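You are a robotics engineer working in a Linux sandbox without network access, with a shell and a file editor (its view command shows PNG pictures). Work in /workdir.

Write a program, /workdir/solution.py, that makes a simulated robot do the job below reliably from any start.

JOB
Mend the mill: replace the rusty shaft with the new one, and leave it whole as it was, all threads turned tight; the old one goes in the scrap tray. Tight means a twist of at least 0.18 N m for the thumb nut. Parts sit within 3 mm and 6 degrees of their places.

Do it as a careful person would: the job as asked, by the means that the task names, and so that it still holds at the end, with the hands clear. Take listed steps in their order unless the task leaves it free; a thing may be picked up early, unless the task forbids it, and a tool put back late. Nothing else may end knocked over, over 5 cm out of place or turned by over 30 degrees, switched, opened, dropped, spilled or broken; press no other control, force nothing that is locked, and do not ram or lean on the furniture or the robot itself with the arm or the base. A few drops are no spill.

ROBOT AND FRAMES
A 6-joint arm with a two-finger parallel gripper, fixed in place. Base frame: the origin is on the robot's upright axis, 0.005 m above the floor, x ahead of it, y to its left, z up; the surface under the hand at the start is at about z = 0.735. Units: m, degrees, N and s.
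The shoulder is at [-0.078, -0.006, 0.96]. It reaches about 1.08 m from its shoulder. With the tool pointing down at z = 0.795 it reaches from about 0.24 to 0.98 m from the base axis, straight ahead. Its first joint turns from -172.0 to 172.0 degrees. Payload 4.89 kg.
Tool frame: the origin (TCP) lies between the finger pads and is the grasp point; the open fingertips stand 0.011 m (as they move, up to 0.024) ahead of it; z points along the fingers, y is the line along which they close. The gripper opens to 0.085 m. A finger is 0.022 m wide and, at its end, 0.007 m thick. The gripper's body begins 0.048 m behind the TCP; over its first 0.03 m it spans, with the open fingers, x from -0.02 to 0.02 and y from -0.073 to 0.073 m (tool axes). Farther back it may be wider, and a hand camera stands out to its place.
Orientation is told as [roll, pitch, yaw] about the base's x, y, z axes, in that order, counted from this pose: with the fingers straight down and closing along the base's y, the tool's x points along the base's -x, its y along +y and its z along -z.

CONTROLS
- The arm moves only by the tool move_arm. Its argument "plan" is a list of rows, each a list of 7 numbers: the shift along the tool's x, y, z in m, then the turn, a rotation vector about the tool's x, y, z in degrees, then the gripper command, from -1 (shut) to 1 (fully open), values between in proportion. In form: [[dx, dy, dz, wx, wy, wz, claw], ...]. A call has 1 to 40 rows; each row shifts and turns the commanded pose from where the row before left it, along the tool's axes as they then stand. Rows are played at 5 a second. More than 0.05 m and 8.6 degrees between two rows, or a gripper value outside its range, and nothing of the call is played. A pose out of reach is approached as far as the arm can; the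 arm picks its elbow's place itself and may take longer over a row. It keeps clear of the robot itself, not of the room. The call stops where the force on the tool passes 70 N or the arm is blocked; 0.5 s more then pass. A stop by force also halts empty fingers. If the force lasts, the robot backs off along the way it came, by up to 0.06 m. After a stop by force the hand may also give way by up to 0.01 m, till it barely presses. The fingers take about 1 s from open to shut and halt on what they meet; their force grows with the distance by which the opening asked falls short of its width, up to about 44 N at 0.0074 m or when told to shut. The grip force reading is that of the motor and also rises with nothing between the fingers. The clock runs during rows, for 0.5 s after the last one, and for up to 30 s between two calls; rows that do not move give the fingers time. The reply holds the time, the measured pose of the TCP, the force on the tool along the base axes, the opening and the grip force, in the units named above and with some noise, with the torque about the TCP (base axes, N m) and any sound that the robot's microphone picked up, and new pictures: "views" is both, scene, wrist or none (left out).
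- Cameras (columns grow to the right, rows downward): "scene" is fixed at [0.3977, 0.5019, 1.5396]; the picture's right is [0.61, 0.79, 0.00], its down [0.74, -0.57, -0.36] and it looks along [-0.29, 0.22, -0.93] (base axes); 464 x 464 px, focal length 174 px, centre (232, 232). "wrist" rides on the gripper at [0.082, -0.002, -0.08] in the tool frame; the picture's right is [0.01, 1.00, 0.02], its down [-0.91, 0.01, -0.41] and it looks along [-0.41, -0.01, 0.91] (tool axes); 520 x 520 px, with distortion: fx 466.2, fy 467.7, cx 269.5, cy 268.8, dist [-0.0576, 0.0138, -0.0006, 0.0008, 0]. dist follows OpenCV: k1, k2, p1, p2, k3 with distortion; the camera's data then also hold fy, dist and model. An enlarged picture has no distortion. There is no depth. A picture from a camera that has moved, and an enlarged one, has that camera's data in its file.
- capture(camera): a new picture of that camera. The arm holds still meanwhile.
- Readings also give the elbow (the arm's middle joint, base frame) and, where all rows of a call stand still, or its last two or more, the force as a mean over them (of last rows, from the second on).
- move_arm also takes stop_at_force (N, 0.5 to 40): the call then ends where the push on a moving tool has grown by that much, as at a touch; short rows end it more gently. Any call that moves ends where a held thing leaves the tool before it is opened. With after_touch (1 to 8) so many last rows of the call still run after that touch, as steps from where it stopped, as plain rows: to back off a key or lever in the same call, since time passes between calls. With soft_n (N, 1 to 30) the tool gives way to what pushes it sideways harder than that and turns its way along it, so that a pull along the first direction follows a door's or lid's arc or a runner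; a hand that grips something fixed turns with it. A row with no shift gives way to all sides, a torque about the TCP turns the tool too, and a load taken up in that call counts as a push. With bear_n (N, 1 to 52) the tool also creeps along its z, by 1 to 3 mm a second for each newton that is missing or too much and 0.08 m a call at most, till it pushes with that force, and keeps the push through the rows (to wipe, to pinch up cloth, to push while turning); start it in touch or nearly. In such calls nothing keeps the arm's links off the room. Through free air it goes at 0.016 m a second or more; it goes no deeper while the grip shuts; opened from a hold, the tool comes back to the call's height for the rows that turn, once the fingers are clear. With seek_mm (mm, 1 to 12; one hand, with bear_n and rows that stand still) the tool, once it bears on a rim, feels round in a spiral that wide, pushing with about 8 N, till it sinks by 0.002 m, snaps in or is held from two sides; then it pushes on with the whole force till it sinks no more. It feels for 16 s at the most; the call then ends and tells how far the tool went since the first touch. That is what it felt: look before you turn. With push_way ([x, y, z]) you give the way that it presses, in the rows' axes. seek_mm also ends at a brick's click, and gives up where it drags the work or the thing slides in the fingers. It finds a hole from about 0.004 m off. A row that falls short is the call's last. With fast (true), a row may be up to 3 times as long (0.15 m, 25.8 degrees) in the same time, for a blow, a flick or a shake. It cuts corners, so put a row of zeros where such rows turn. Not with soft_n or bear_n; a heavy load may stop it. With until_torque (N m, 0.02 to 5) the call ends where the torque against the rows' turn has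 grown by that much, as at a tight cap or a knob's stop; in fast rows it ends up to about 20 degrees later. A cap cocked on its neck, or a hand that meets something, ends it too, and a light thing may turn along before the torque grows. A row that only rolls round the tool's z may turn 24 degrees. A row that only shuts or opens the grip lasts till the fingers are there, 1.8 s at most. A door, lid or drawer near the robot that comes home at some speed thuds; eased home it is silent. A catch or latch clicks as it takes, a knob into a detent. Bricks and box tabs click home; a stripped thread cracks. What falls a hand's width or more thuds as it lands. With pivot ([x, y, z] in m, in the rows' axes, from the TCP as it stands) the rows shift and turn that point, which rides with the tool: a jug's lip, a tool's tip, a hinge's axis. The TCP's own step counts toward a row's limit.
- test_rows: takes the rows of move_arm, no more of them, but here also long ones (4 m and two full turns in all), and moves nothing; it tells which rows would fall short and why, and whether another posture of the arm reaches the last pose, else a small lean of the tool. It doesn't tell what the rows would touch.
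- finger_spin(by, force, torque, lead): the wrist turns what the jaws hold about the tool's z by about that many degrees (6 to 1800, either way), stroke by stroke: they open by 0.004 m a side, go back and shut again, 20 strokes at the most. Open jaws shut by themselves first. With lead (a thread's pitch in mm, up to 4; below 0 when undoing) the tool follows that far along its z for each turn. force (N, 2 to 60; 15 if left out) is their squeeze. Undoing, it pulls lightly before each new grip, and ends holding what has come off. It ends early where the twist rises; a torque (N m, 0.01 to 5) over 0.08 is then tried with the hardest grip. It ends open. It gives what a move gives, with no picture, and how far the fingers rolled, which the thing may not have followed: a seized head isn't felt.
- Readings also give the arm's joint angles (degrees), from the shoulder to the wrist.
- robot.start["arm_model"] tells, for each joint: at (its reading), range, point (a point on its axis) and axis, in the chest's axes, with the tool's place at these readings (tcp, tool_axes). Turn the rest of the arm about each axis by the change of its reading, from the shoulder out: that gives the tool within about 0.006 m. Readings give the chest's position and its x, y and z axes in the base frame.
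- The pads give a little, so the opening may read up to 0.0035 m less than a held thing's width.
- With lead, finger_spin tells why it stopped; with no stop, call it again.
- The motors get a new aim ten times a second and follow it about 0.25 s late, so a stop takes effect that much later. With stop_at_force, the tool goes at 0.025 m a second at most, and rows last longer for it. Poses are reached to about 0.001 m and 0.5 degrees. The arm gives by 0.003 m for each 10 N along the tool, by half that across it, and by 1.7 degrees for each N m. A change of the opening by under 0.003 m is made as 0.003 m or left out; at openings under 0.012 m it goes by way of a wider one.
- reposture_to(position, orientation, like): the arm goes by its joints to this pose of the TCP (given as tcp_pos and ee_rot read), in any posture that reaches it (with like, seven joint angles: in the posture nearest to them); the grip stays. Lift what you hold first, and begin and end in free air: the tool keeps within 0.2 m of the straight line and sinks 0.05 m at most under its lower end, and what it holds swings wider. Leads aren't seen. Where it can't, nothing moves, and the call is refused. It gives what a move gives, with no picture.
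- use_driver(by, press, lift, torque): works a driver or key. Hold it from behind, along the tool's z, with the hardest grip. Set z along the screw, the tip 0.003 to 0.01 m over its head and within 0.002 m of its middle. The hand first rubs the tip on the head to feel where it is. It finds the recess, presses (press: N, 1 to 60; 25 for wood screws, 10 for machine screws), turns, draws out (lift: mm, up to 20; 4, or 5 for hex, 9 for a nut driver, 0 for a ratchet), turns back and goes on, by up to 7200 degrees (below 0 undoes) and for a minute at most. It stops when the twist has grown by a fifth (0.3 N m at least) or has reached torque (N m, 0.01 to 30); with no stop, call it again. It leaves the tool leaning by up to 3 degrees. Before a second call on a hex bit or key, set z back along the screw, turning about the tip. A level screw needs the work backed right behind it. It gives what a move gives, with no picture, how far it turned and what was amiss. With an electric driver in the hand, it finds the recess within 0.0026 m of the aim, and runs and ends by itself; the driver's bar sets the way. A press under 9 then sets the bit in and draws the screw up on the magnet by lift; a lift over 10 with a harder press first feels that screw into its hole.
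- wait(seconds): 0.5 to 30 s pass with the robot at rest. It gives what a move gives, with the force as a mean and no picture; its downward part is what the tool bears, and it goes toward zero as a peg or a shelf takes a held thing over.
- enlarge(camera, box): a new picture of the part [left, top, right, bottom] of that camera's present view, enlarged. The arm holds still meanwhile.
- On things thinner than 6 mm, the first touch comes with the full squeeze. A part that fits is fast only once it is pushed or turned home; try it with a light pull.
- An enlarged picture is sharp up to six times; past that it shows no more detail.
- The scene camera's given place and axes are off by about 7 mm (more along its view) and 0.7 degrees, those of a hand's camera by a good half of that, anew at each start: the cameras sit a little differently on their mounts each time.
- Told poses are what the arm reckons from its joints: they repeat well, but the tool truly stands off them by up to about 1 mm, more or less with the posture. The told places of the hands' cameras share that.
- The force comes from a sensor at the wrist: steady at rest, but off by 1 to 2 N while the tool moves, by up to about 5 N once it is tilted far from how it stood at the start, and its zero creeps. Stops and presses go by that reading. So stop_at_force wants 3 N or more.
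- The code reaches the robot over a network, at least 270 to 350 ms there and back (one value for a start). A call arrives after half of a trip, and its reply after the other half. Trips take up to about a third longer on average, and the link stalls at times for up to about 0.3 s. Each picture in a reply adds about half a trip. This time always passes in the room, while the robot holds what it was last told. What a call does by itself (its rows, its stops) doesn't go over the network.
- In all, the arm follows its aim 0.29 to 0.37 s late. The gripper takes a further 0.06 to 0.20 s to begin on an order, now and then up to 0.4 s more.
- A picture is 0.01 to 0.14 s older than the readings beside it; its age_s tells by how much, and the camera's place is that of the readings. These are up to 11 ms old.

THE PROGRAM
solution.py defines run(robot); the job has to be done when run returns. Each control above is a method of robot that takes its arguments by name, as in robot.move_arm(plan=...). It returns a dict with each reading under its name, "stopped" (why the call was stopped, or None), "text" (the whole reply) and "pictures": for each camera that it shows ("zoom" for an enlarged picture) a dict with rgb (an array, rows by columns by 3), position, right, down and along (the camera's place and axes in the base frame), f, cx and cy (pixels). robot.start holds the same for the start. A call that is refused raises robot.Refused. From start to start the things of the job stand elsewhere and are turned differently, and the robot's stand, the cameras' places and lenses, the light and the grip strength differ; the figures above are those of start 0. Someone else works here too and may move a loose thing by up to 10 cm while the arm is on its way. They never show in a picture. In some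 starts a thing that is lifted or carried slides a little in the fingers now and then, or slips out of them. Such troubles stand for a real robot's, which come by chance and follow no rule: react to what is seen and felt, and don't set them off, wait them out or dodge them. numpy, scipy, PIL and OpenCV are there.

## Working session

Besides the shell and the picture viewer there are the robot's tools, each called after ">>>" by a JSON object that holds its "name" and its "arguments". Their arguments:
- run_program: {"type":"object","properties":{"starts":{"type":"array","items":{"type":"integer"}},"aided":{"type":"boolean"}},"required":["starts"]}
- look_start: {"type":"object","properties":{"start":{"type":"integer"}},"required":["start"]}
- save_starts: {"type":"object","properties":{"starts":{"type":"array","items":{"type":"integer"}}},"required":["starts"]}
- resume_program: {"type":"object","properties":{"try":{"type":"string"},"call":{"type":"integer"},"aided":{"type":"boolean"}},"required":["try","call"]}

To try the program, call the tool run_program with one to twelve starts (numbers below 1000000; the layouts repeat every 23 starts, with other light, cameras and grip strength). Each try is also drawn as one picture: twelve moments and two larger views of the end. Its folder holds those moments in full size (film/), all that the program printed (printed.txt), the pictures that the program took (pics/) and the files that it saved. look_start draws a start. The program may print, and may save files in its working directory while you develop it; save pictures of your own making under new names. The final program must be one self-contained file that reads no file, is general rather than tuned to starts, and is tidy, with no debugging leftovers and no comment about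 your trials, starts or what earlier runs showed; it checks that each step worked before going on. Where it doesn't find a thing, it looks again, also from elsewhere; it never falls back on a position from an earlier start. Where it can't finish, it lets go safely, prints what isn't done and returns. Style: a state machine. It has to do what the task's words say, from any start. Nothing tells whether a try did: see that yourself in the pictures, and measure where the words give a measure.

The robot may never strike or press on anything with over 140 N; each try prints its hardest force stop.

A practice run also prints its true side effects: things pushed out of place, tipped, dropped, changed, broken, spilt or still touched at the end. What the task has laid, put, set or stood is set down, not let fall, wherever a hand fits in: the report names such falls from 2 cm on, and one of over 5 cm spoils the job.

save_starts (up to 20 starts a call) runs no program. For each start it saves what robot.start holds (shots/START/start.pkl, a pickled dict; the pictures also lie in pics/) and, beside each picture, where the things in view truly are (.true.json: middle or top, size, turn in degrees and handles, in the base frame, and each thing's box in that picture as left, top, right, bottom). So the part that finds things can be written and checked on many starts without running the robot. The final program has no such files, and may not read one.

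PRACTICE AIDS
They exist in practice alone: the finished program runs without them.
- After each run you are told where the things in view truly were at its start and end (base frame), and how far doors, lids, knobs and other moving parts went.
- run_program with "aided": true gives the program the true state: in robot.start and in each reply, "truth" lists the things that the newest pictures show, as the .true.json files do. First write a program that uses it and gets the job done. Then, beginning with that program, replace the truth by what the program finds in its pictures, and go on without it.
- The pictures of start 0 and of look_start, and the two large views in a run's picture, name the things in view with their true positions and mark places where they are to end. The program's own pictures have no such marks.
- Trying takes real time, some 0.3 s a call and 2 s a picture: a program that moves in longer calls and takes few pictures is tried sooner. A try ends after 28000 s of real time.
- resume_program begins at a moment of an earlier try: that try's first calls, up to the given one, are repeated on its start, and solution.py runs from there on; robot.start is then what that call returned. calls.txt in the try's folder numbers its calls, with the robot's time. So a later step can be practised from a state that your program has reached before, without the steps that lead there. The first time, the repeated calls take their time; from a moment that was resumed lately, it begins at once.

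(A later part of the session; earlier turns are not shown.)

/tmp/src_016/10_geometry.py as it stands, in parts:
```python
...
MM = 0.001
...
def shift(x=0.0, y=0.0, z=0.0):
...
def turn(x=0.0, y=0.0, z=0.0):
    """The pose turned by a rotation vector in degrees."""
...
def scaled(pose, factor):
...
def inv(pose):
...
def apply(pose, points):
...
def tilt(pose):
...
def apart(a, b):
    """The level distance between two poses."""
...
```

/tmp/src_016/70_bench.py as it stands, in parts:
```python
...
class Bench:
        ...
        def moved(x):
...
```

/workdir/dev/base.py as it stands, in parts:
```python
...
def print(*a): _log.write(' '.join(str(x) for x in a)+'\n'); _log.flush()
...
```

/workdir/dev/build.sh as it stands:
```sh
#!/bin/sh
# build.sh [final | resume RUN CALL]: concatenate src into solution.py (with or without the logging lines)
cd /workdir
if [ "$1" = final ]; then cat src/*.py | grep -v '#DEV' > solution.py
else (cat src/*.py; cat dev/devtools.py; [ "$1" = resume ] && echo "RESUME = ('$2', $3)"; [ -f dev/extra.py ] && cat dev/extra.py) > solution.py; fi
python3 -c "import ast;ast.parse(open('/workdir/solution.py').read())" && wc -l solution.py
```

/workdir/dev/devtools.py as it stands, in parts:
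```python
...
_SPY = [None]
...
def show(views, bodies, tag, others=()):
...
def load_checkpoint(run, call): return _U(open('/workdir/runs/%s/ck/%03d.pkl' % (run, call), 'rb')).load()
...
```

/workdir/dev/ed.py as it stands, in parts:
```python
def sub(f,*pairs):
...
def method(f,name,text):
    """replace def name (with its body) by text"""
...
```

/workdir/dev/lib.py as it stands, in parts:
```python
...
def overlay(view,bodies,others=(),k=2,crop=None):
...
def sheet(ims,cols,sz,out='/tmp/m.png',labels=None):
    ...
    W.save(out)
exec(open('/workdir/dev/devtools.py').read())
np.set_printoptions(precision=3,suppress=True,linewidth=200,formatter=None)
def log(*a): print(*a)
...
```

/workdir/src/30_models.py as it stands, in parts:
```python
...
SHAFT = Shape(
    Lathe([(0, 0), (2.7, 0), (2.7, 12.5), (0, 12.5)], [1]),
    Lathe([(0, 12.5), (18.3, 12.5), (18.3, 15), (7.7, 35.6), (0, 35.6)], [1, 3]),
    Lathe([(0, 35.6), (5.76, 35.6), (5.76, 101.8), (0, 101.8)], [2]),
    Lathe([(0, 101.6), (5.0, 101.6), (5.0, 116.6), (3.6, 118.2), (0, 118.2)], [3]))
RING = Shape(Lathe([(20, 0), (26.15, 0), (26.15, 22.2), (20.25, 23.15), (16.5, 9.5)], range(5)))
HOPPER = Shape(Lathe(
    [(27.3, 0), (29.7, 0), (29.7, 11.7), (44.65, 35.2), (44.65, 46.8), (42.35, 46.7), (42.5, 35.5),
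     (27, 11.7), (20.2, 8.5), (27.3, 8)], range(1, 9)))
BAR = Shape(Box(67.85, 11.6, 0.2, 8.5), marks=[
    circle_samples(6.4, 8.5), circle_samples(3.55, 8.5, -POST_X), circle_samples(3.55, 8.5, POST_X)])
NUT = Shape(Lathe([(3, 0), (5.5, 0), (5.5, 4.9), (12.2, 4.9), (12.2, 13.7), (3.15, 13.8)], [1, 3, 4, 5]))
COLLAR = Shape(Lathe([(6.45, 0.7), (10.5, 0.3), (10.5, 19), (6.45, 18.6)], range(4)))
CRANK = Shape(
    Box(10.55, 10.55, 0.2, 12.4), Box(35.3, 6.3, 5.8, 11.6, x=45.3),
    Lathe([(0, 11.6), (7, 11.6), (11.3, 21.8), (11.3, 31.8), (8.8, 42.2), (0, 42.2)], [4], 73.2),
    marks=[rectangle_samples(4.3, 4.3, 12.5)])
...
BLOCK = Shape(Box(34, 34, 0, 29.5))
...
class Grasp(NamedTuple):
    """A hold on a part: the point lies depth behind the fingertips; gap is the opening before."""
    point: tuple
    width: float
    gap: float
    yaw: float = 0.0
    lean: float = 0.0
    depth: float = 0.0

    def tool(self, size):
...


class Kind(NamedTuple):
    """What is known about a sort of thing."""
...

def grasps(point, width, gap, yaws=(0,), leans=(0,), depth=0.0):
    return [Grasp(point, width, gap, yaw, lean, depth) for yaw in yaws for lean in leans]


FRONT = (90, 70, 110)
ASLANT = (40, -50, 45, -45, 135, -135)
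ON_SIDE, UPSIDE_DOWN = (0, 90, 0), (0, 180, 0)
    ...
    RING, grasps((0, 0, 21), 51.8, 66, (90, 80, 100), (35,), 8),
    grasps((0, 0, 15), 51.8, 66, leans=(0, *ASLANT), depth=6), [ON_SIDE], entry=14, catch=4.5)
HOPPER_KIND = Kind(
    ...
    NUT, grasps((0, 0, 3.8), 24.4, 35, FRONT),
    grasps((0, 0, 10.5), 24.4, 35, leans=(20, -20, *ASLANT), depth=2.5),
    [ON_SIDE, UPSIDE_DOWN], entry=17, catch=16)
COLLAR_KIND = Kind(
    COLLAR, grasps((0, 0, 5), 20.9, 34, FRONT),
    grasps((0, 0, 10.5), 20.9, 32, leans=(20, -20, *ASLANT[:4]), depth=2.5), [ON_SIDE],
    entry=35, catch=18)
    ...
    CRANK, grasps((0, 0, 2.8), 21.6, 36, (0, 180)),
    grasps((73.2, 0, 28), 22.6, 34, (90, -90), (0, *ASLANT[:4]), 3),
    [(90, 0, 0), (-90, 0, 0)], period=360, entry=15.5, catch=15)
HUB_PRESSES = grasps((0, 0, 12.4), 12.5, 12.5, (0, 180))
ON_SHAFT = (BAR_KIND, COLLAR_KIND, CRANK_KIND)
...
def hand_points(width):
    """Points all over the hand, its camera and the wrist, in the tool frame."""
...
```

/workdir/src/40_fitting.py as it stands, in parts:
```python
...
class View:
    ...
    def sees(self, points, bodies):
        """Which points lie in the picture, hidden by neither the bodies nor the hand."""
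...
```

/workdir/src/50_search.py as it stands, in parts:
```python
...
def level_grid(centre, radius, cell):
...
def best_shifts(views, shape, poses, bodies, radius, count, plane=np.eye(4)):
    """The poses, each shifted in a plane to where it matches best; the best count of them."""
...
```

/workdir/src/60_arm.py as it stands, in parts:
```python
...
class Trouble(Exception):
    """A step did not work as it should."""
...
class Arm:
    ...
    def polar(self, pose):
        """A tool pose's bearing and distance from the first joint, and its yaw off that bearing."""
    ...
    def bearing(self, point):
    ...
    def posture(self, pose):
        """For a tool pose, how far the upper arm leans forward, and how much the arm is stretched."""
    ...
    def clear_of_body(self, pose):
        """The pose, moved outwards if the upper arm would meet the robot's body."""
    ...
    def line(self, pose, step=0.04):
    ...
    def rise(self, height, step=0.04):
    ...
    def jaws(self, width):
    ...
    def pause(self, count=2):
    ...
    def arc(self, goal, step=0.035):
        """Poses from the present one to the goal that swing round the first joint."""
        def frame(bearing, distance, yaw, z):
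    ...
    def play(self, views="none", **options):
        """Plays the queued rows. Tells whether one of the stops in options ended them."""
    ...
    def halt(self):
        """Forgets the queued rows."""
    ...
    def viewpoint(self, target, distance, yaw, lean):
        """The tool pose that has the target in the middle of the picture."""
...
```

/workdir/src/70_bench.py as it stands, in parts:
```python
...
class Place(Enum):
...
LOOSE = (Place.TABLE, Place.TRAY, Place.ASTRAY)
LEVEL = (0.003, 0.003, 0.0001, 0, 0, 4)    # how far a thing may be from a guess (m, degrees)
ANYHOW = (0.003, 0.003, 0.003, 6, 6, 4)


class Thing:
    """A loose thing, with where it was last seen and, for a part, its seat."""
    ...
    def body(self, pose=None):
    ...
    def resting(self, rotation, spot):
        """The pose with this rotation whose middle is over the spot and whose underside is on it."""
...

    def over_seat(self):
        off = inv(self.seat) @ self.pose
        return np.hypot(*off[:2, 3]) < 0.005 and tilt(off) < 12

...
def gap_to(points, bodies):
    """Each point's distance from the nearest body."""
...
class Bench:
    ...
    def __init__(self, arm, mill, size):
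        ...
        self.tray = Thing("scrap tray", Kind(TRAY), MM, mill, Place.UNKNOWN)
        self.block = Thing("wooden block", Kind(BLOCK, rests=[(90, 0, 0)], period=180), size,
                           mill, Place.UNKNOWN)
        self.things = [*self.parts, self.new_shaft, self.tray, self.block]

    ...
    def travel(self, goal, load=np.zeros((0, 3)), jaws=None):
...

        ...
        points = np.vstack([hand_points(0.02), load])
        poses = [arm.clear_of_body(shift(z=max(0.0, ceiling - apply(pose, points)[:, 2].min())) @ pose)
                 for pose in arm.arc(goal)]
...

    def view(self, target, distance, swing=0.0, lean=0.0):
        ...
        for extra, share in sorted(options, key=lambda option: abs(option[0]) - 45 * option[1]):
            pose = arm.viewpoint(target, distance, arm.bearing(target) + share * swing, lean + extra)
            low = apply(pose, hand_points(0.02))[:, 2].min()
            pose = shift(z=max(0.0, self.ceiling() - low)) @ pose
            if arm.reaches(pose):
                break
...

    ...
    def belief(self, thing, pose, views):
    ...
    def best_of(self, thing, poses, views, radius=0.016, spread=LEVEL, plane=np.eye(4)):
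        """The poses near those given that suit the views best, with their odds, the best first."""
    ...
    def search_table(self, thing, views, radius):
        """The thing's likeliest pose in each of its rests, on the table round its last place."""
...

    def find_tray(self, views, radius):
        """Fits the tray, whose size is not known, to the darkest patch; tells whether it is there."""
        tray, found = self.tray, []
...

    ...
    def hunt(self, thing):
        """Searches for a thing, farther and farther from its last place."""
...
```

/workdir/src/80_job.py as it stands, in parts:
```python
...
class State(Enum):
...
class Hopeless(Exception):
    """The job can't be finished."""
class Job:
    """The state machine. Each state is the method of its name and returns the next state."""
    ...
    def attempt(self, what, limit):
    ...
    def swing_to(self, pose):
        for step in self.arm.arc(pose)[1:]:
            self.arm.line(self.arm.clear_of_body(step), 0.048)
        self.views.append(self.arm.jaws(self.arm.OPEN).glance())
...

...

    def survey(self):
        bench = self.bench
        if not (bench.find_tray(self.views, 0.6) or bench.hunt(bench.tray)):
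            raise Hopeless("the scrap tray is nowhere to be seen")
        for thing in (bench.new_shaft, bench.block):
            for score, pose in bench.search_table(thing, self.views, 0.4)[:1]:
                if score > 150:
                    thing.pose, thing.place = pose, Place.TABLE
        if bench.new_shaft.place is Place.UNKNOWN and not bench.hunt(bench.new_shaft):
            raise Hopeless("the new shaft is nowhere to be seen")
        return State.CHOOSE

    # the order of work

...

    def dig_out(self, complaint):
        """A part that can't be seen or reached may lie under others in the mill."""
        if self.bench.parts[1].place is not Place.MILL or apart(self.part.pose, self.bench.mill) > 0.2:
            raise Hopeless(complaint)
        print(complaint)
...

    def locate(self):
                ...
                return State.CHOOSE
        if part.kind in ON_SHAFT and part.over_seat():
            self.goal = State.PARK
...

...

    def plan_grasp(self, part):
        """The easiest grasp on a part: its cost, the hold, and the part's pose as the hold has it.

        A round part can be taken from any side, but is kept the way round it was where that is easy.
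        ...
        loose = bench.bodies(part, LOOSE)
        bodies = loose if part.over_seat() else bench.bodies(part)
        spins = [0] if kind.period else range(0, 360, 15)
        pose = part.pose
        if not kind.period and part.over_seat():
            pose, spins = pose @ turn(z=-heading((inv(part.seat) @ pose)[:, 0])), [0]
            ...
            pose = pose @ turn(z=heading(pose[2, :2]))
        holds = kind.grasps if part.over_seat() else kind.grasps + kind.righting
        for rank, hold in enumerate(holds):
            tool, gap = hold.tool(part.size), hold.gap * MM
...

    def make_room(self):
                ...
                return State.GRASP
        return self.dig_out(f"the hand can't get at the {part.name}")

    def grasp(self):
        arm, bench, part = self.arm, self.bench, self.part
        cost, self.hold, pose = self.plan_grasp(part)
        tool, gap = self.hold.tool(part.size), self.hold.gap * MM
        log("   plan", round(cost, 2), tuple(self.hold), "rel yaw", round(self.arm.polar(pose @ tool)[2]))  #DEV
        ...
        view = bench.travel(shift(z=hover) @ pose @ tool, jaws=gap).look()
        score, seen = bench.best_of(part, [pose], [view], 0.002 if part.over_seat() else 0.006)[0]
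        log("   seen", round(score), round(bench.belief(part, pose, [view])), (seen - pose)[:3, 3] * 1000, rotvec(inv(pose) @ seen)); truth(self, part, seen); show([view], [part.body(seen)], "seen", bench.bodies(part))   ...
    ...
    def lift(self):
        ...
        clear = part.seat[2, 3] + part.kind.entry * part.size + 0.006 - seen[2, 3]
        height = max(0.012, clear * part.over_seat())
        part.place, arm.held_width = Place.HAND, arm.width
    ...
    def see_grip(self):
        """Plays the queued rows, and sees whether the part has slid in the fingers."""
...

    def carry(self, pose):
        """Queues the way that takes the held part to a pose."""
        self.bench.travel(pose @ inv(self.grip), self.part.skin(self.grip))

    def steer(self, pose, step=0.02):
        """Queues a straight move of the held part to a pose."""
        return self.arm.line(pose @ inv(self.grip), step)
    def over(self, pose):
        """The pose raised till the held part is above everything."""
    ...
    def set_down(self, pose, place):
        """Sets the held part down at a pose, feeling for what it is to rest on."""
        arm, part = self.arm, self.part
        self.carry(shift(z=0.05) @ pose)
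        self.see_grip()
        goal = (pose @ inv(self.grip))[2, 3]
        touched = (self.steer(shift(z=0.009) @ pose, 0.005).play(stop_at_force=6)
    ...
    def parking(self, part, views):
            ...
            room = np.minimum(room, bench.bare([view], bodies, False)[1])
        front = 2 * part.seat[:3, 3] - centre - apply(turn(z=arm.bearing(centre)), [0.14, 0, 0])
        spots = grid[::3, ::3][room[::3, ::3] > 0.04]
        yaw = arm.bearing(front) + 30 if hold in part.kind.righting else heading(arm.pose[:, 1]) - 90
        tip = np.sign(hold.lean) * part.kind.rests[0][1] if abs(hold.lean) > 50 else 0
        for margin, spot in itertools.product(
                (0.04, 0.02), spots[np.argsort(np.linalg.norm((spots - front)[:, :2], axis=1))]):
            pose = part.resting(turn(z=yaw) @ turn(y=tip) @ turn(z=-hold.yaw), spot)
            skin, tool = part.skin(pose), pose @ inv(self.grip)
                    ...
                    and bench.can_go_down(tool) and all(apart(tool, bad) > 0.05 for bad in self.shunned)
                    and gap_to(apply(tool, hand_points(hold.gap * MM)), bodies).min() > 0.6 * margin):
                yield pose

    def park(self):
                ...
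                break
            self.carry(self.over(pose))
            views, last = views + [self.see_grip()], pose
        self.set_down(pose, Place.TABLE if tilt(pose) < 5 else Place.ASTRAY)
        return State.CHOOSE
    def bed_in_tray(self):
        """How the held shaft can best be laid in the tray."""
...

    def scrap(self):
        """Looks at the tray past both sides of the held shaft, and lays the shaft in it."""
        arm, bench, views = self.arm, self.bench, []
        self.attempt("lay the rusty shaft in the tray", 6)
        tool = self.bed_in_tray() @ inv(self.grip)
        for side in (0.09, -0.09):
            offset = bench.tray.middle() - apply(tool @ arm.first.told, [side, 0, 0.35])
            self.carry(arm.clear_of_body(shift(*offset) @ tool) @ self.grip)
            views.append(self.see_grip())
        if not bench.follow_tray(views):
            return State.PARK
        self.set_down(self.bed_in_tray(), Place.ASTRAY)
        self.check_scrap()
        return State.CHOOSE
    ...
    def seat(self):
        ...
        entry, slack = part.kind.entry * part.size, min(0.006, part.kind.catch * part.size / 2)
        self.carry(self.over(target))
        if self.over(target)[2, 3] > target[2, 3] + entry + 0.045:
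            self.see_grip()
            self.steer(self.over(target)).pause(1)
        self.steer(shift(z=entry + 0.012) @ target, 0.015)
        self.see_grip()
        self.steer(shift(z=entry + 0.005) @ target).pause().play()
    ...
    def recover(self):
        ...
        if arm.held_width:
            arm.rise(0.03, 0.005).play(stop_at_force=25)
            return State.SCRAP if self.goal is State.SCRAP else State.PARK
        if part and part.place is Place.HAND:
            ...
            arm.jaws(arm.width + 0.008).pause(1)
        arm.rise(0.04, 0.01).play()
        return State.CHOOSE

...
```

View /tmp/m.png

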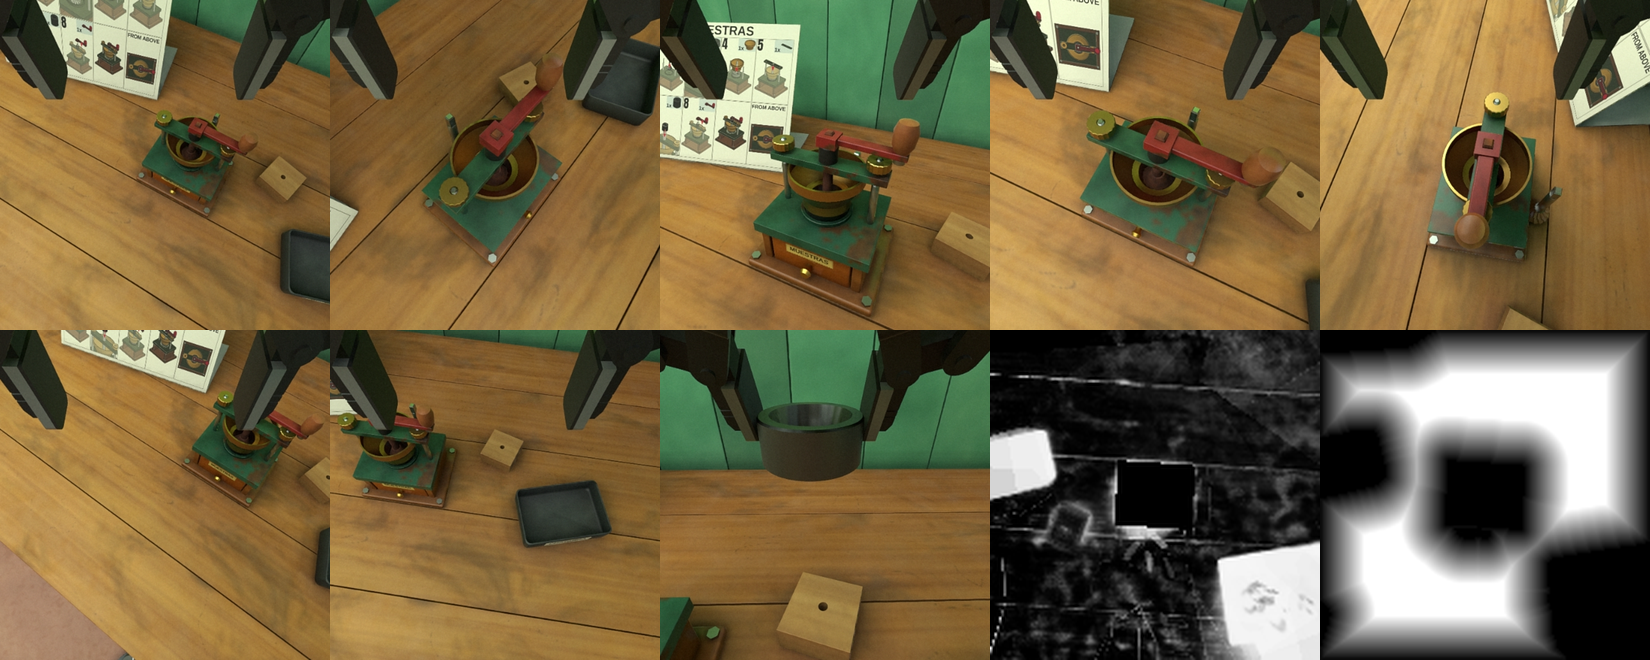

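```bash
cd /workdir && cat > /tmp/e.py <<'EOF'
import sys; sys.path.insert(0,'/workdir/dev'); sys.dont_write_bytecode=True
from ed import *
sub('70','''    def find_tray(self, views, radius):
''','''    def find_block(self, views):
        """Scans the table for the block by its edges, as it has the table's own colour."""
        block, bodies = self.block, self.bodies(self.block)
        spots = level_grid(self.mill[:3, 3], 0.3, 0.06).reshape(-1, 3)
        spots = spots[gap_to(spots, bodies) > 0.005]
        ways = [turn(z=yaw) @ turn(x=tip) for tip in (0, 90) for yaw in range(0, 90 + tip, 10)]
        poses = []
        for view in views[-2:]:
            seen = [block.body(block.resting(way, spot))[1]
                    for spot in spots[view.sees(spots, bodies)] for way in ways]
            poses += [scaled(pose, 1 / block.size) for pose in best_shifts([view], BLOCK, seen, [], 0.03, 30)]
        for score, pose in self.best_of(block, poses, views, 0.01)[:1]:
            log("   block", round(score), pose[:3, 3], round(tilt(pose)))  #DEV
            if score > 100:
                block.pose, block.place = pose, Place.TABLE

    def find_tray(self, views, radius):
''','''        self.block = Thing("wooden block", Kind(BLOCK, rests=[(90, 0, 0)], period=180), size,
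                           mill, Place.UNKNOWN)
''','''        self.block = Thing("wooden block", Kind(BLOCK), size, mill, Place.UNKNOWN)
''')
method('80','survey','''
    def survey(self):
        bench, shaft = self.bench, self.bench.new_shaft
        if not (bench.find_tray(self.views, 0.6) or bench.hunt(bench.tray)):
            raise Hopeless("the scrap tray is nowhere to be seen")
        bench.find_block(self.views)
        for score, pose in bench.search_table(shaft, self.views, 0.4)[:1]:
            if score > 150:
                shaft.pose, shaft.place = pose, Place.TABLE
        if shaft.place is Place.UNKNOWN and not bench.hunt(shaft):
            raise Hopeless("the new shaft is nowhere to be seen")
        return State.CHOOSE
''')
EOF
python3 /tmp/e.py && dev/build.sh; cat > /tmp/t.py <<'EOF'
exec(open('/workdir/dev/lib.py').read())
import os,time
ims=[];labels=[]
runs=sys.argv[2:]
for run in runs:
    c=sorted(os.listdir(f'/workdir/runs/{run}/ck'))[1]
    class S: calls=0; truth=None
    _SPY[0]=S; st,d=load_checkpoint(run,int(c[:3])); b=d['bench']; vs=d['views']
    b.find_tray(vs,0.6)
    t=time.process_time(); print(run,st,end=' '); b.find_block(vs); print('     ',round(time.process_time()-t))
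    ims.append(overlay(vs[-1],[b.block.body()],crop=60)); labels.append(run)
sheet(ims,9,180,sys.argv[1],labels)
EOF
(python3 /tmp/t.py /tmp/a.png 023_start{7,26,28,31,37,38,39,41} > /tmp/a.log &  python3 /tmp/t.py /tmp/b.png 024_start{46,47,48,50,52,55,57,58,59} > /tmp/b.log; wait); grep -v tray /tmp/a.log /tmp/b.log -h | paste - -; python3 -c "
from PIL import Image
a,b=Image.open('/tmp/a.png'),Image.open('/tmp/b.png');w=Image.new('RGB',(a.width,360));w.paste(a);w.paste(b,(0,180));w.save('/tmp/m.png')"
```

```text
1951 solution.py
023_start7 State.SURVEY    block 218 [0.723 0.54  0.747] 0	      13
023_start26 State.SURVEY    block 601 [0.537 0.698 0.77 ] 90	      15
023_start28 State.SURVEY    block 381 [0.458 0.708 0.735] 0	      14
023_start31 State.SURVEY    block 585 [0.444 0.585 0.732] 0	      15
023_start37 State.SURVEY    block 252 [0.646 0.437 0.779] 90	      12
023_start38 State.SURVEY    block 211 [0.713 0.611 0.749] 0	      12
023_start39 State.SURVEY    block 289 [0.552 0.442 0.746] 0	      14
023_start41 State.SURVEY    block 408 [0.571 0.476 0.744] 0	      13
024_start46 State.SURVEY    block 408 [0.402 0.662 0.768] 90	      15
024_start47 State.SURVEY    block 383 [0.751 0.051 0.732] 0	      15
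024_start48 State.SURVEY    block 461 [0.566 0.646 0.748] 0	      13
024_start50 State.SURVEY    block 328 [0.682 0.475 0.746] 0	      12
024_start52 State.SURVEY    block 652 [0.529 0.487 0.731] 0	      14
024_start55 State.SURVEY    block 493 [0.513 0.675 0.738] 0	      15
024_start57 State.SURVEY    block 454 [0.511 0.54  0.742] 0	      14
024_start58 State.SURVEY    block 407 [0.735 0.64  0.772] 90	      11
024_start59 State.SURVEY    block 445 [0.463 0.565 0.745] 0	      15
```

View /tmp/m.png

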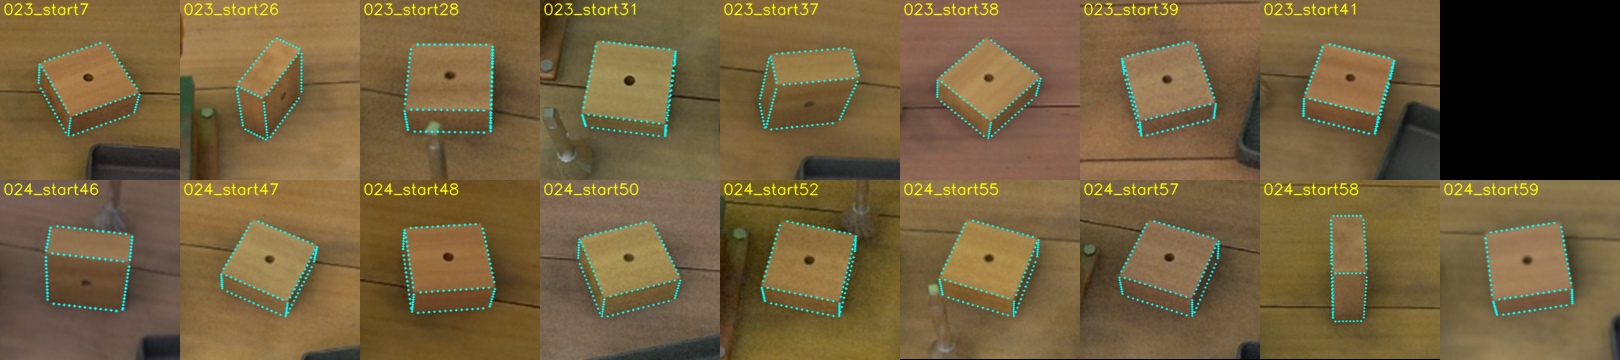

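```bash
cd /workdir && cat > /tmp/e.py <<'EOF'
import sys; sys.path.insert(0,'/workdir/dev'); sys.dont_write_bytecode=True
from ed import *
method('60','clear_of_body','''
    def within_reach(self, pose):
        """The pose, moved out if the upper arm would meet the robot's body, or in if it is too far."""
        step = shift(*apply(turn(z=self.polar(pose)[0]), [0.005, 0, 0]))
        for _ in range(40):
            lean, stretch = self.posture(pose)
            if lean > -11 and stretch < 0.99:
                break
            pose = (step if stretch < 0.99 else inv(step)) @ pose
        return pose
''')
sub('80','self.arm.clear_of_body(step)','self.arm.within_reach(step)')
method('70','travel','''
    def pillars(self):
        """Upright cylinders (x, y, radius, top) round all solids; wide round what may be moved."""
        rows = []
        for places, margin in (((Place.MILL,), 0.03), (LOOSE, 0.11)):
            for shape, pose in self.bodies(places=places):
                for skin in (apply(pose, solid.skin()) for solid in shape.solids):
                    middle = skin[:, :2].mean(axis=0)
                    radius = np.linalg.norm(skin[:, :2] - middle, axis=1).max()
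                    rows.append([*middle, radius + margin, skin[:, 2].max() + CLEARANCE])
        return np.array(rows)

    def carrying_heights(self, poses, load):
        """The least height for each tool pose at which hand and load pass over what is near."""
        x, y, radius, top = self.pillars().T
        heights = []
        for pose in poses:
            points = apply(pose, np.vstack([hand_points(self.arm.width), load]))
            near = np.hypot(points[:, :1] - x, points[:, 1:2] - y) < radius
            floor = np.maximum((near * top).max(axis=1), self.table + 0.05)
            heights.append(pose[2, 3] + (floor - points[:, 2]).max())
        return np.array(heights)

    def carry(self, goal, load):
        """Queues a low, gentle way to above a pose; load is the held points in the tool frame."""
        arm, poses = self.arm, self.arm.arc(goal, 0.025)
        heights = ndimage.maximum_filter1d(self.carrying_heights(poses, load), 3)
        heights = np.minimum(np.maximum.accumulate(heights), np.maximum.accumulate(heights[::-1])[::-1])
        poses = [arm.within_reach(shift(z=z - pose[2, 3]) @ pose) for pose, z in zip(poses, heights)]
        arm.line(poses[0], 0.03).pause(1)
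        for pose in poses[1:]:
            arm.line(pose, 0.03)
        return arm.pause(1)

    def aloft(self, pose):
        """The tool pose, raised if need be till the hand is above everything."""
        ceiling = self.pillars()[:, 3].max()
        return shift(z=max(0.0, ceiling - apply(pose, hand_points(0.02))[:, 2].min())) @ pose

    def travel(self, goal, jaws):
        """Queues the empty hand's way up, across and down to a pose, with an opening."""
        arm = self.arm
        poses = [arm.within_reach(self.aloft(pose)) for pose in arm.arc(goal)]
        arm.line(poses[0], 0.03).pause(1)
        for pose in poses[1:]:
            arm.line(pose, 0.048)
        return arm.jaws(jaws).line(goal, 0.03)
''')
method('70','ceiling','')
sub('70','''            pose = arm.viewpoint(target, distance, arm.bearing(target) + share * swing, lean + extra)
            low = apply(pose, hand_points(0.02))[:, 2].min()
            pose = shift(z=max(0.0, self.ceiling() - low)) @ pose
''','''            yaw = arm.bearing(target) + share * swing
            pose = self.aloft(arm.viewpoint(target, distance, yaw, lean + extra))
''','''ANYHOW = (0.003, 0.003, 0.003, 6, 6, 4)
''','''ANYHOW = (0.003, 0.003, 0.003, 6, 6, 4)
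CLEARANCE = 0.018                          # how far the hand and its load pass over things (m)
''')
method('80','carry','''
    def carry(self, pose):
        """Takes the held part to above a pose, and sees how it sits in the fingers."""
        self.bench.carry(pose @ inv(self.grip), self.part.skin(self.grip))
        return self.see_grip()
''')
method('80','over','''
    def descend(self, pose, height):
        """Queues the held part's way to right above a pose and down to a height over it."""
        above = shift(z=self.part.pose[2, 3] - pose[2, 3]) @ pose
        self.steer(above).pause(1)
        return self.steer(shift(z=height) @ pose, 0.015)
''')
sub('80','''        self.carry(shift(z=0.05) @ pose)
        self.see_grip()
''','''        self.descend(pose, 0.05)
        self.see_grip()
''','''            self.carry(self.over(pose))
            views, last = views + [self.see_grip()], pose
''','''            views, last = views + [self.carry(pose)], pose
''','''        self.carry(self.over(target))
        if self.over(target)[2, 3] > target[2, 3] + entry + 0.045:
            self.see_grip()
            self.steer(self.over(target)).pause(1)
        self.steer(shift(z=entry + 0.012) @ target, 0.015)
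''','''        self.carry(target)
        self.descend(target, entry + 0.012)
''','''        front = 2 * part.seat[:3, 3] - centre - apply(turn(z=arm.bearing(centre)), [0.14, 0, 0])
        spots = grid[::3, ::3][room[::3, ::3] > 0.04]
''','''        front = 2 * part.seat[:3, 3] - centre - apply(turn(z=arm.bearing(centre)), [0.14, 0, 0])
        spots = grid[::3, ::3][room[::3, ::3] > 0.04]
        spots = spots[np.argsort(np.linalg.norm((spots - front) @ bench.mill[:3, :2] * [1, 1.5], axis=1))]
''','''        for margin, spot in itertools.product(
                (0.04, 0.02), spots[np.argsort(np.linalg.norm((spots - front)[:, :2], axis=1))]):
''','''        for margin, spot in itertools.product((0.04, 0.02), spots):
''','''        return self.dig_out(f"the hand can't get at the {part.name}")
''','''        return self.dig_out(f"the hand can't get at the {part.name}", 0.11)
''','''is nowhere to be seen")
            if self.goal is State.SCRAP and bench.in_tray''','''is nowhere to be seen", 0.2)
            if self.goal is State.SCRAP and bench.in_tray''',
'''    def dig_out(self, complaint):
        """A part that can't be seen or reached may lie under others in the mill."""
        if self.bench.parts[1].place is not Place.MILL or apart(self.part.pose, self.bench.mill) > 0.2:
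''','''    def dig_out(self, complaint, near):
        """A part near the mill that can't be seen or reached may lie under others in it."""
        if self.bench.parts[1].place is not Place.MILL or apart(self.part.pose, self.bench.mill) > near:
''','''            arm.rise(0.03, 0.005).play(stop_at_force=25)
''','''            arm.line(arm.within_reach(shift(z=0.03) @ arm.aim), 0.005).play(stop_at_force=25)
''','''        arm.rise(0.04, 0.01).play()
''','''        arm.line(arm.within_reach(shift(z=0.04) @ arm.aim), 0.01).play()
''')
method('80','scrap','''
    def scrap(self):
        """Carries the shaft over the tray, sees that the tray is still there, and lays the shaft in."""
        bench, bed = self.bench, self.bed_in_tray()
        self.attempt("lay the rusty shaft in the tray", 6)
        view = self.carry(bed)
        log("   tray belief", round(bench.belief(bench.tray, bench.tray.pose, [view]))); show([view], [bench.tray.body()], "traycheck")  #DEV
        if bench.belief(bench.tray, bench.tray.pose, [view]) < -15:
            return State.PARK
        self.set_down(bed, Place.ASTRAY)
        self.check_scrap()
        return State.CHOOSE
''')
sub('30','''    grasps((0, 0, 10.5), 24.4, 35, leans=(20, -20, *ASLANT), depth=2.5),
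    [ON_SIDE, UPSIDE_DOWN], entry=17''','''    grasps((0, 0, 10.5), 24.4, 35, leans=(20, -20, *ASLANT), depth=2.5)
    + [Grasp((0, 0, 0.5), 24.4, 35, 0, 130, 6.2), Grasp((0, 0, 1.7), 24.4, 35, 0, -140, 5.4)],
    [ON_SIDE, UPSIDE_DOWN, (0, 36, 0)], entry=17''','ASLANT = (40, -50, 45, -45, 135, -135)','ASLANT = (40, -50, 45, -45)',
'leans=(20, -20, *ASLANT[:4])','leans=(20, -20, *ASLANT)','(0, *ASLANT[:4])','(0, *ASLANT)')
EOF
python3 /tmp/e.py && dev/build.sh; grep -n "ceiling\|clear_of_body\|self.over(" src/*.py; cat > /tmp/t.py <<'EOF'
exec(open('/workdir/dev/lib.py').read())
import time
class S: calls=0; truth=None
_SPY[0]=S; st,d=load_checkpoint('024_start46',217); job=Job.__new__(Job); job.__dict__.update(d); b=job.bench
for t in b.things:
    if t.place is Place.TABLE and t.seat is not None: t.place=Place.UNKNOWN
job.part.place=Place.UNKNOWN
job.goal=State.PARK
spot=apply(b.mill,[0,-0.2,0])
for part in [b.parts[i] for i in (1,2,3,4,6,7)]+[b.new_shaft]:
    keep=part.pose,part.place
    for rest in part.kind.rests:
        row=[]
        for yaw in range(0,360,30):
            part.pose=part.resting(turn(z=yaw)@turn(*rest),spot); part.place=Place.ASTRAY
            c,h,p=job.plan_grasp(part); row.append('--' if np.isinf(c) else '%d/%d'%(h.yaw,h.lean))
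        print(part.name,rest,' '.join(row))
    part.pose,part.place=keep
EOF
python3 /tmp/t.py
```

```text
1980 solution.py
src/70_bench.py:143:        ceiling = self.pillars()[:, 3].max()
src/70_bench.py:144:        return shift(z=max(0.0, ceiling - apply(pose, hand_points(0.02))[:, 2].min())) @ pose
ring burr (0, 90, 0) 90/35 0/45 -- 90/35 90/35 90/35 90/35 90/35 90/35 0/-50 90/35 90/35
hopper (0, 66.7, 0) 0/-33 0/33 0/125 0/125 0/33 0/-33 0/-33 0/-33 0/-33 0/-33 0/-33 0/-33
hopper (0, 180, 0) -- -- -- -- -- -- -- -- -- -- -- --
bridge bar (90, 0, 0) -- -- -- -- -- -- -- -- -- -- -- --
left nut (0, 90, 0) 0/-50 0/-140 0/130 0/40 0/40 0/-50 0/-50 0/-50 0/-50 0/-50 0/-50 0/-50
left nut (0, 180, 0) 0/130 0/-140 0/-140 0/-140 0/130 0/130 0/130 0/130 0/130 0/130 0/130 0/130
left nut (0, 36, 0) 90/0 90/0 90/0 90/0 90/0 90/0 90/0 90/0 90/0 90/0 90/0 90/0
collar (0, 90, 0) 0/-50 -- -- 0/40 0/40 0/-50 0/-50 0/-50 0/-50 0/-50 0/-50 0/-50
crank (90, 0, 0) 90/-50 90/-50 90/-50 90/-50 -- -- -90/40 90/-50 90/-50 90/-50 90/-50 90/-50
crank (-90, 0, 0) -- 90/40 90/40 90/40 90/40 90/40 -90/-50 90/40 90/40 90/40 90/45 --
new shaft (0, 97.5, 0) 90/60 90/60 90/60 90/60 90/60 90/60 90/60 90/60 90/60 0/-97 90/60 90/60
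```

```bash
cd /workdir && cat > /tmp/e.py <<'EOF'
import sys,re; sys.path.insert(0,'/workdir/dev'); sys.dont_write_bytecode=True
from ed import *
f='/workdir/src/30_models.py'; s=open(f).read()
a=s.index('def grasps('); b=s.index('HUB_PRESSES =')
s=s[:a]+'''def grasps(point, width, gap, yaws=(0,), leans=(0,), depth=0.0, tip=0.0):
    return [Grasp(point, width, gap, yaw, lean, depth, np.sign(lean) * tip)
            for yaw in yaws for lean in leans]


FRONT = (90, 70, 110)
ASLANT, ACROSS = (40, -50, 45, -45), (90, -90)
ON_SIDE, UPSIDE_DOWN = (0, 90, 0), (0, 180, 0)

RUSTY_SHAFT_KIND = Kind(
    SHAFT, grasps((0, 0, 60), 11.5, 28, FRONT, (60, 52), 5, tip=97.5),
    [hold for z, gap in ((55, 28), (72, 21), (92, 21)) for hold in
     grasps((0, 0, z), 11.5, gap, leans=(97, -97, 75, -75, 120, -120), depth=5, tip=97.5)],
    [(0, 97.5, 0)], entry=12, catch=12)
NEW_SHAFT_KIND = RUSTY_SHAFT_KIND._replace(
    grasps=grasps((0, 0, 94), 11.5, 28, (90,), (25, 12, 0, 38), 12)
    + grasps((0, 0, 94), 11.5, 28, (90,), (55,), 12, tip=97.5) + RUSTY_SHAFT_KIND.grasps)
RING_KIND = Kind(
    RING, grasps((0, 0, 21), 51.8, 66, (90, 80, 100), (35,), 8),
    grasps((0, 0, 15), 51.8, 66, leans=(0, *ASLANT), depth=6)
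    + grasps((0, 0, 11), 51.8, 66, leans=ACROSS, depth=8, tip=90),
    [ON_SIDE], entry=14, catch=4.5)
HOPPER_KIND = Kind(
    HOPPER, grasps((0, -42.4, 38.2), 4.3, 11.5, (0, 180)),
    grasps((0, -43, 42), 4.3, 16, leans=(33, -33), depth=2)
    + grasps((0, 0, 4), 59.4, 72, leans=(67, -67), depth=6, tip=66.7)
    + grasps((0, 0, 1), 59.4, 72, leans=(128, -138), depth=3, tip=85),
    [(0, 66.7, 0), UPSIDE_DOWN], entry=10, catch=7.5)
BAR_KIND = Kind(
    BAR, grasps((0, 0, 1.8), 23.2, 38, (0, 180)),
    [hold for x in (-40, 40) for hold in grasps((x, 0, 1.8), 23.2, 34, (0, 180))],
    [(90, 0, 0)], period=180, entry=44, catch=25)
NUT_KIND = Kind(
    NUT, grasps((0, 0, 3.8), 24.4, 35, FRONT),
    grasps((0, 0, 10.5), 24.4, 35, leans=(20, -20, *ASLANT), depth=2.5)
    + grasps((0, 0, 9), 24.4, 35, leans=ACROSS, depth=6, tip=90)
    + grasps((0, 0, 0.5), 24.4, 35, leans=(130,), depth=6.2, tip=90)
    + grasps((0, 0, 1.7), 24.4, 35, leans=(-140,), depth=5.4, tip=90),
    [ON_SIDE, UPSIDE_DOWN, (0, 36, 0)], entry=17, catch=16)
COLLAR_KIND = Kind(
    COLLAR, grasps((0, 0, 5), 20.9, 34, FRONT),
    grasps((0, 0, 11.5), 20.9, 32, leans=(20, -20, *ASLANT), depth=1.5)
    + grasps((0, 0, 9.5), 20.9, 32, leans=ACROSS, depth=5, tip=90),
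    [ON_SIDE], entry=35, catch=18)
CRANK_KIND = Kind(
    CRANK, grasps((0, 0, 2.8), 21.6, 36, (0, 180)),
    grasps((73.2, 0, 28), 22.6, 34, (90, -90), (0, *ASLANT), 2)
    + grasps((73.2, 0, 27), 22.6, 34, (90, -90), ACROSS, 6, tip=90),
    [(90, 0, 0), (-90, 0, 0)], period=360, entry=15.5, catch=15)
'''+s[b:]
open(f,'w').write(s)
sub('30','''    """A hold on a part: the point lies depth behind the fingertips; gap is the opening before."""
    point: tuple
    width: float
    gap: float
    yaw: float = 0.0
    lean: float = 0.0
    depth: float = 0.0
''','''    """A hold on a part, in the part's frame (mm and degrees)."""
    point: tuple        # what lies between the pads
    width: float
    gap: float          # the opening on the way there
    yaw: float = 0.0
    lean: float = 0.0
    depth: float = 0.0  # how far the point lies behind the fingertips
    tip: float = 0.0    # how far the part is tipped when it is put down from this hold
''')
sub('80','''        tip = np.sign(hold.lean) * part.kind.rests[0][1] if abs(hold.lean) > 50 else 0
''','','turn(y=tip)','turn(y=hold.tip)',
'''    def plan_grasp(self, part):
        """The easiest grasp on a part: its cost, the hold, and the part's pose as the hold has it.
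''','''    def plan_grasp(self, part, pose, holds):
        """The easiest of the holds on a part: its cost, the hold, and the pose as the hold has it.
''','''        pose = part.pose
        if not kind.period and part.over_seat():''','''        if not kind.period and part.over_seat(pose):''',
'''        bodies = loose if part.over_seat() else''','''        bodies = loose if part.over_seat(pose) else''',
'''        holds = kind.grasps if part.over_seat() else kind.grasps + kind.righting
''','',
'''        cost, self.hold, pose = self.plan_grasp(part)
''','''        holds = part.kind.grasps + ([] if part.over_seat(part.pose) else part.kind.righting)
        cost, self.hold, pose = self.plan_grasp(part, part.pose, holds)
''','''0.002 if part.over_seat() else''','''0.002 if part.over_seat(pose) else''','clear * part.over_seat()','clear * part.over_seat(part.pose)',
'ON_SHAFT and part.over_seat()','ON_SHAFT and part.over_seat(part.pose)',
'''                    and gap_to(apply(tool, hand_points(hold.gap * MM)), bodies).min() > 0.6 * margin):
''','''                    and gap_to(apply(tool, hand_points(hold.gap * MM)), bodies).min() > 0.6 * margin
                    and not (hold.tip and np.isinf(self.plan_grasp(part, pose, next_holds)[0]))):
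''','''        for margin, spot in itertools.product((0.04, 0.02), spots):
''','''        next_holds = part.kind.grasps + [other for other in part.kind.righting if not other.tip]
        for margin, spot in itertools.product((0.04, 0.02), spots):
''')
sub('70','''    def over_seat(self):
        off = inv(self.seat) @ self.pose
''','''    def over_seat(self, pose):
        off = inv(self.seat) @ pose
''')
EOF
python3 /tmp/e.py && dev/build.sh; sed -i 's/job.plan_grasp(part)/job.plan_grasp(part,part.pose,part.kind.grasps+part.kind.righting)/' /tmp/t.py; python3 /tmp/t.py; cp /tmp/t.py dev/rests.py
cat > dev/drops.py <<'EOF'
# practice only: the program lets go of a part itself now and then, to exercise its recovery
import random
_P_DROP = {'crank': .4, 'collar': .4, 'left nut': .25, 'right nut': .25, 'bridge bar': .4, 'hopper': .4, 'ring burr': .4, 'rusty shaft': .4, 'new shaft': .4}
_rng = [None]; _seen = set()
def _carry(self, pose):
    arm = self.arm
    if _rng[0] is None: _rng[0] = random.Random(int(arm.first.rgb.sum()))
    rng = _rng[0]
    self.bench.carry(pose @ inv(self.grip), self.part.skin(self.grip))
    key = (self.part.name, self.goal)
    if key not in _seen:
        _seen.add(key)
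        if rng.random() < _P_DROP[self.part.name]:
            k = rng.randrange(2, max(3, len(arm.rows) - 1)); w = arm.width
            arm.rows = [list(r) for r in arm.rows[:k + 4]]
            for r in arm.rows[k:]: r[6] = 2 * (w + 0.006) / arm.OPEN - 1
            arm.held_width = None; arm.claw = arm.rows[-1][6]
            log('   SELF DROP', self.part.name, 'row', k)
            arm.pause(3).play(); arm.halt(); arm.jaws(w + .02).play(); arm.jaws(0).play()
            raise Trouble('practice drop of the ' + self.part.name)
    return self.see_grip()
Job.carry = _carry
EOF
```

```text
1991 solution.py
ring burr (0, 90, 0) 90/35 0/-90 0/90 90/35 90/35 90/35 90/35 90/35 90/35 0/-50 90/35 90/35
hopper (0, 66.7, 0) 0/-33 0/33 0/67 0/67 0/33 0/-33 0/-33 0/-33 0/-33 0/-33 0/-33 0/-33
hopper (0, 180, 0) 0/128 0/-138 0/-138 0/128 0/128 0/128 0/128 0/128 0/128 0/128 0/128 0/128
bridge bar (90, 0, 0) -- -- -- -- -- -- -- -- -- -- -- --
left nut (0, 90, 0) 0/-50 0/-90 0/90 0/40 0/40 0/-50 0/-50 0/-50 0/-50 0/-50 0/-50 0/-50
left nut (0, 180, 0) 0/130 0/-140 0/-140 0/-140 0/130 0/130 0/130 0/130 0/130 0/130 0/130 0/130
left nut (0, 36, 0) 90/0 90/0 90/0 90/0 90/0 90/0 90/0 90/0 90/0 90/0 90/0 90/0
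collar (0, 90, 0) 0/-50 0/-90 0/90 0/40 0/40 0/-50 0/-50 0/-50 0/-50 0/-50 0/-50 0/-50
crank (90, 0, 0) 90/-50 90/-50 90/-50 90/-50 -90/90 -90/90 -90/40 90/-50 90/-50 90/-50 90/-50 90/-50
crank (-90, 0, 0) 90/90 90/40 90/40 90/40 90/40 90/40 -90/-50 90/40 90/40 90/40 90/45 90/90
new shaft (0, 97.5, 0) 90/60 90/60 90/60 90/60 90/60 90/60 90/60 90/60 90/60 0/-97 90/60 90/60
```

```bash
cd /workdir && cp dev/drops.py dev/extra.py && dev/build.sh
```

```text
2013 solution.py
```

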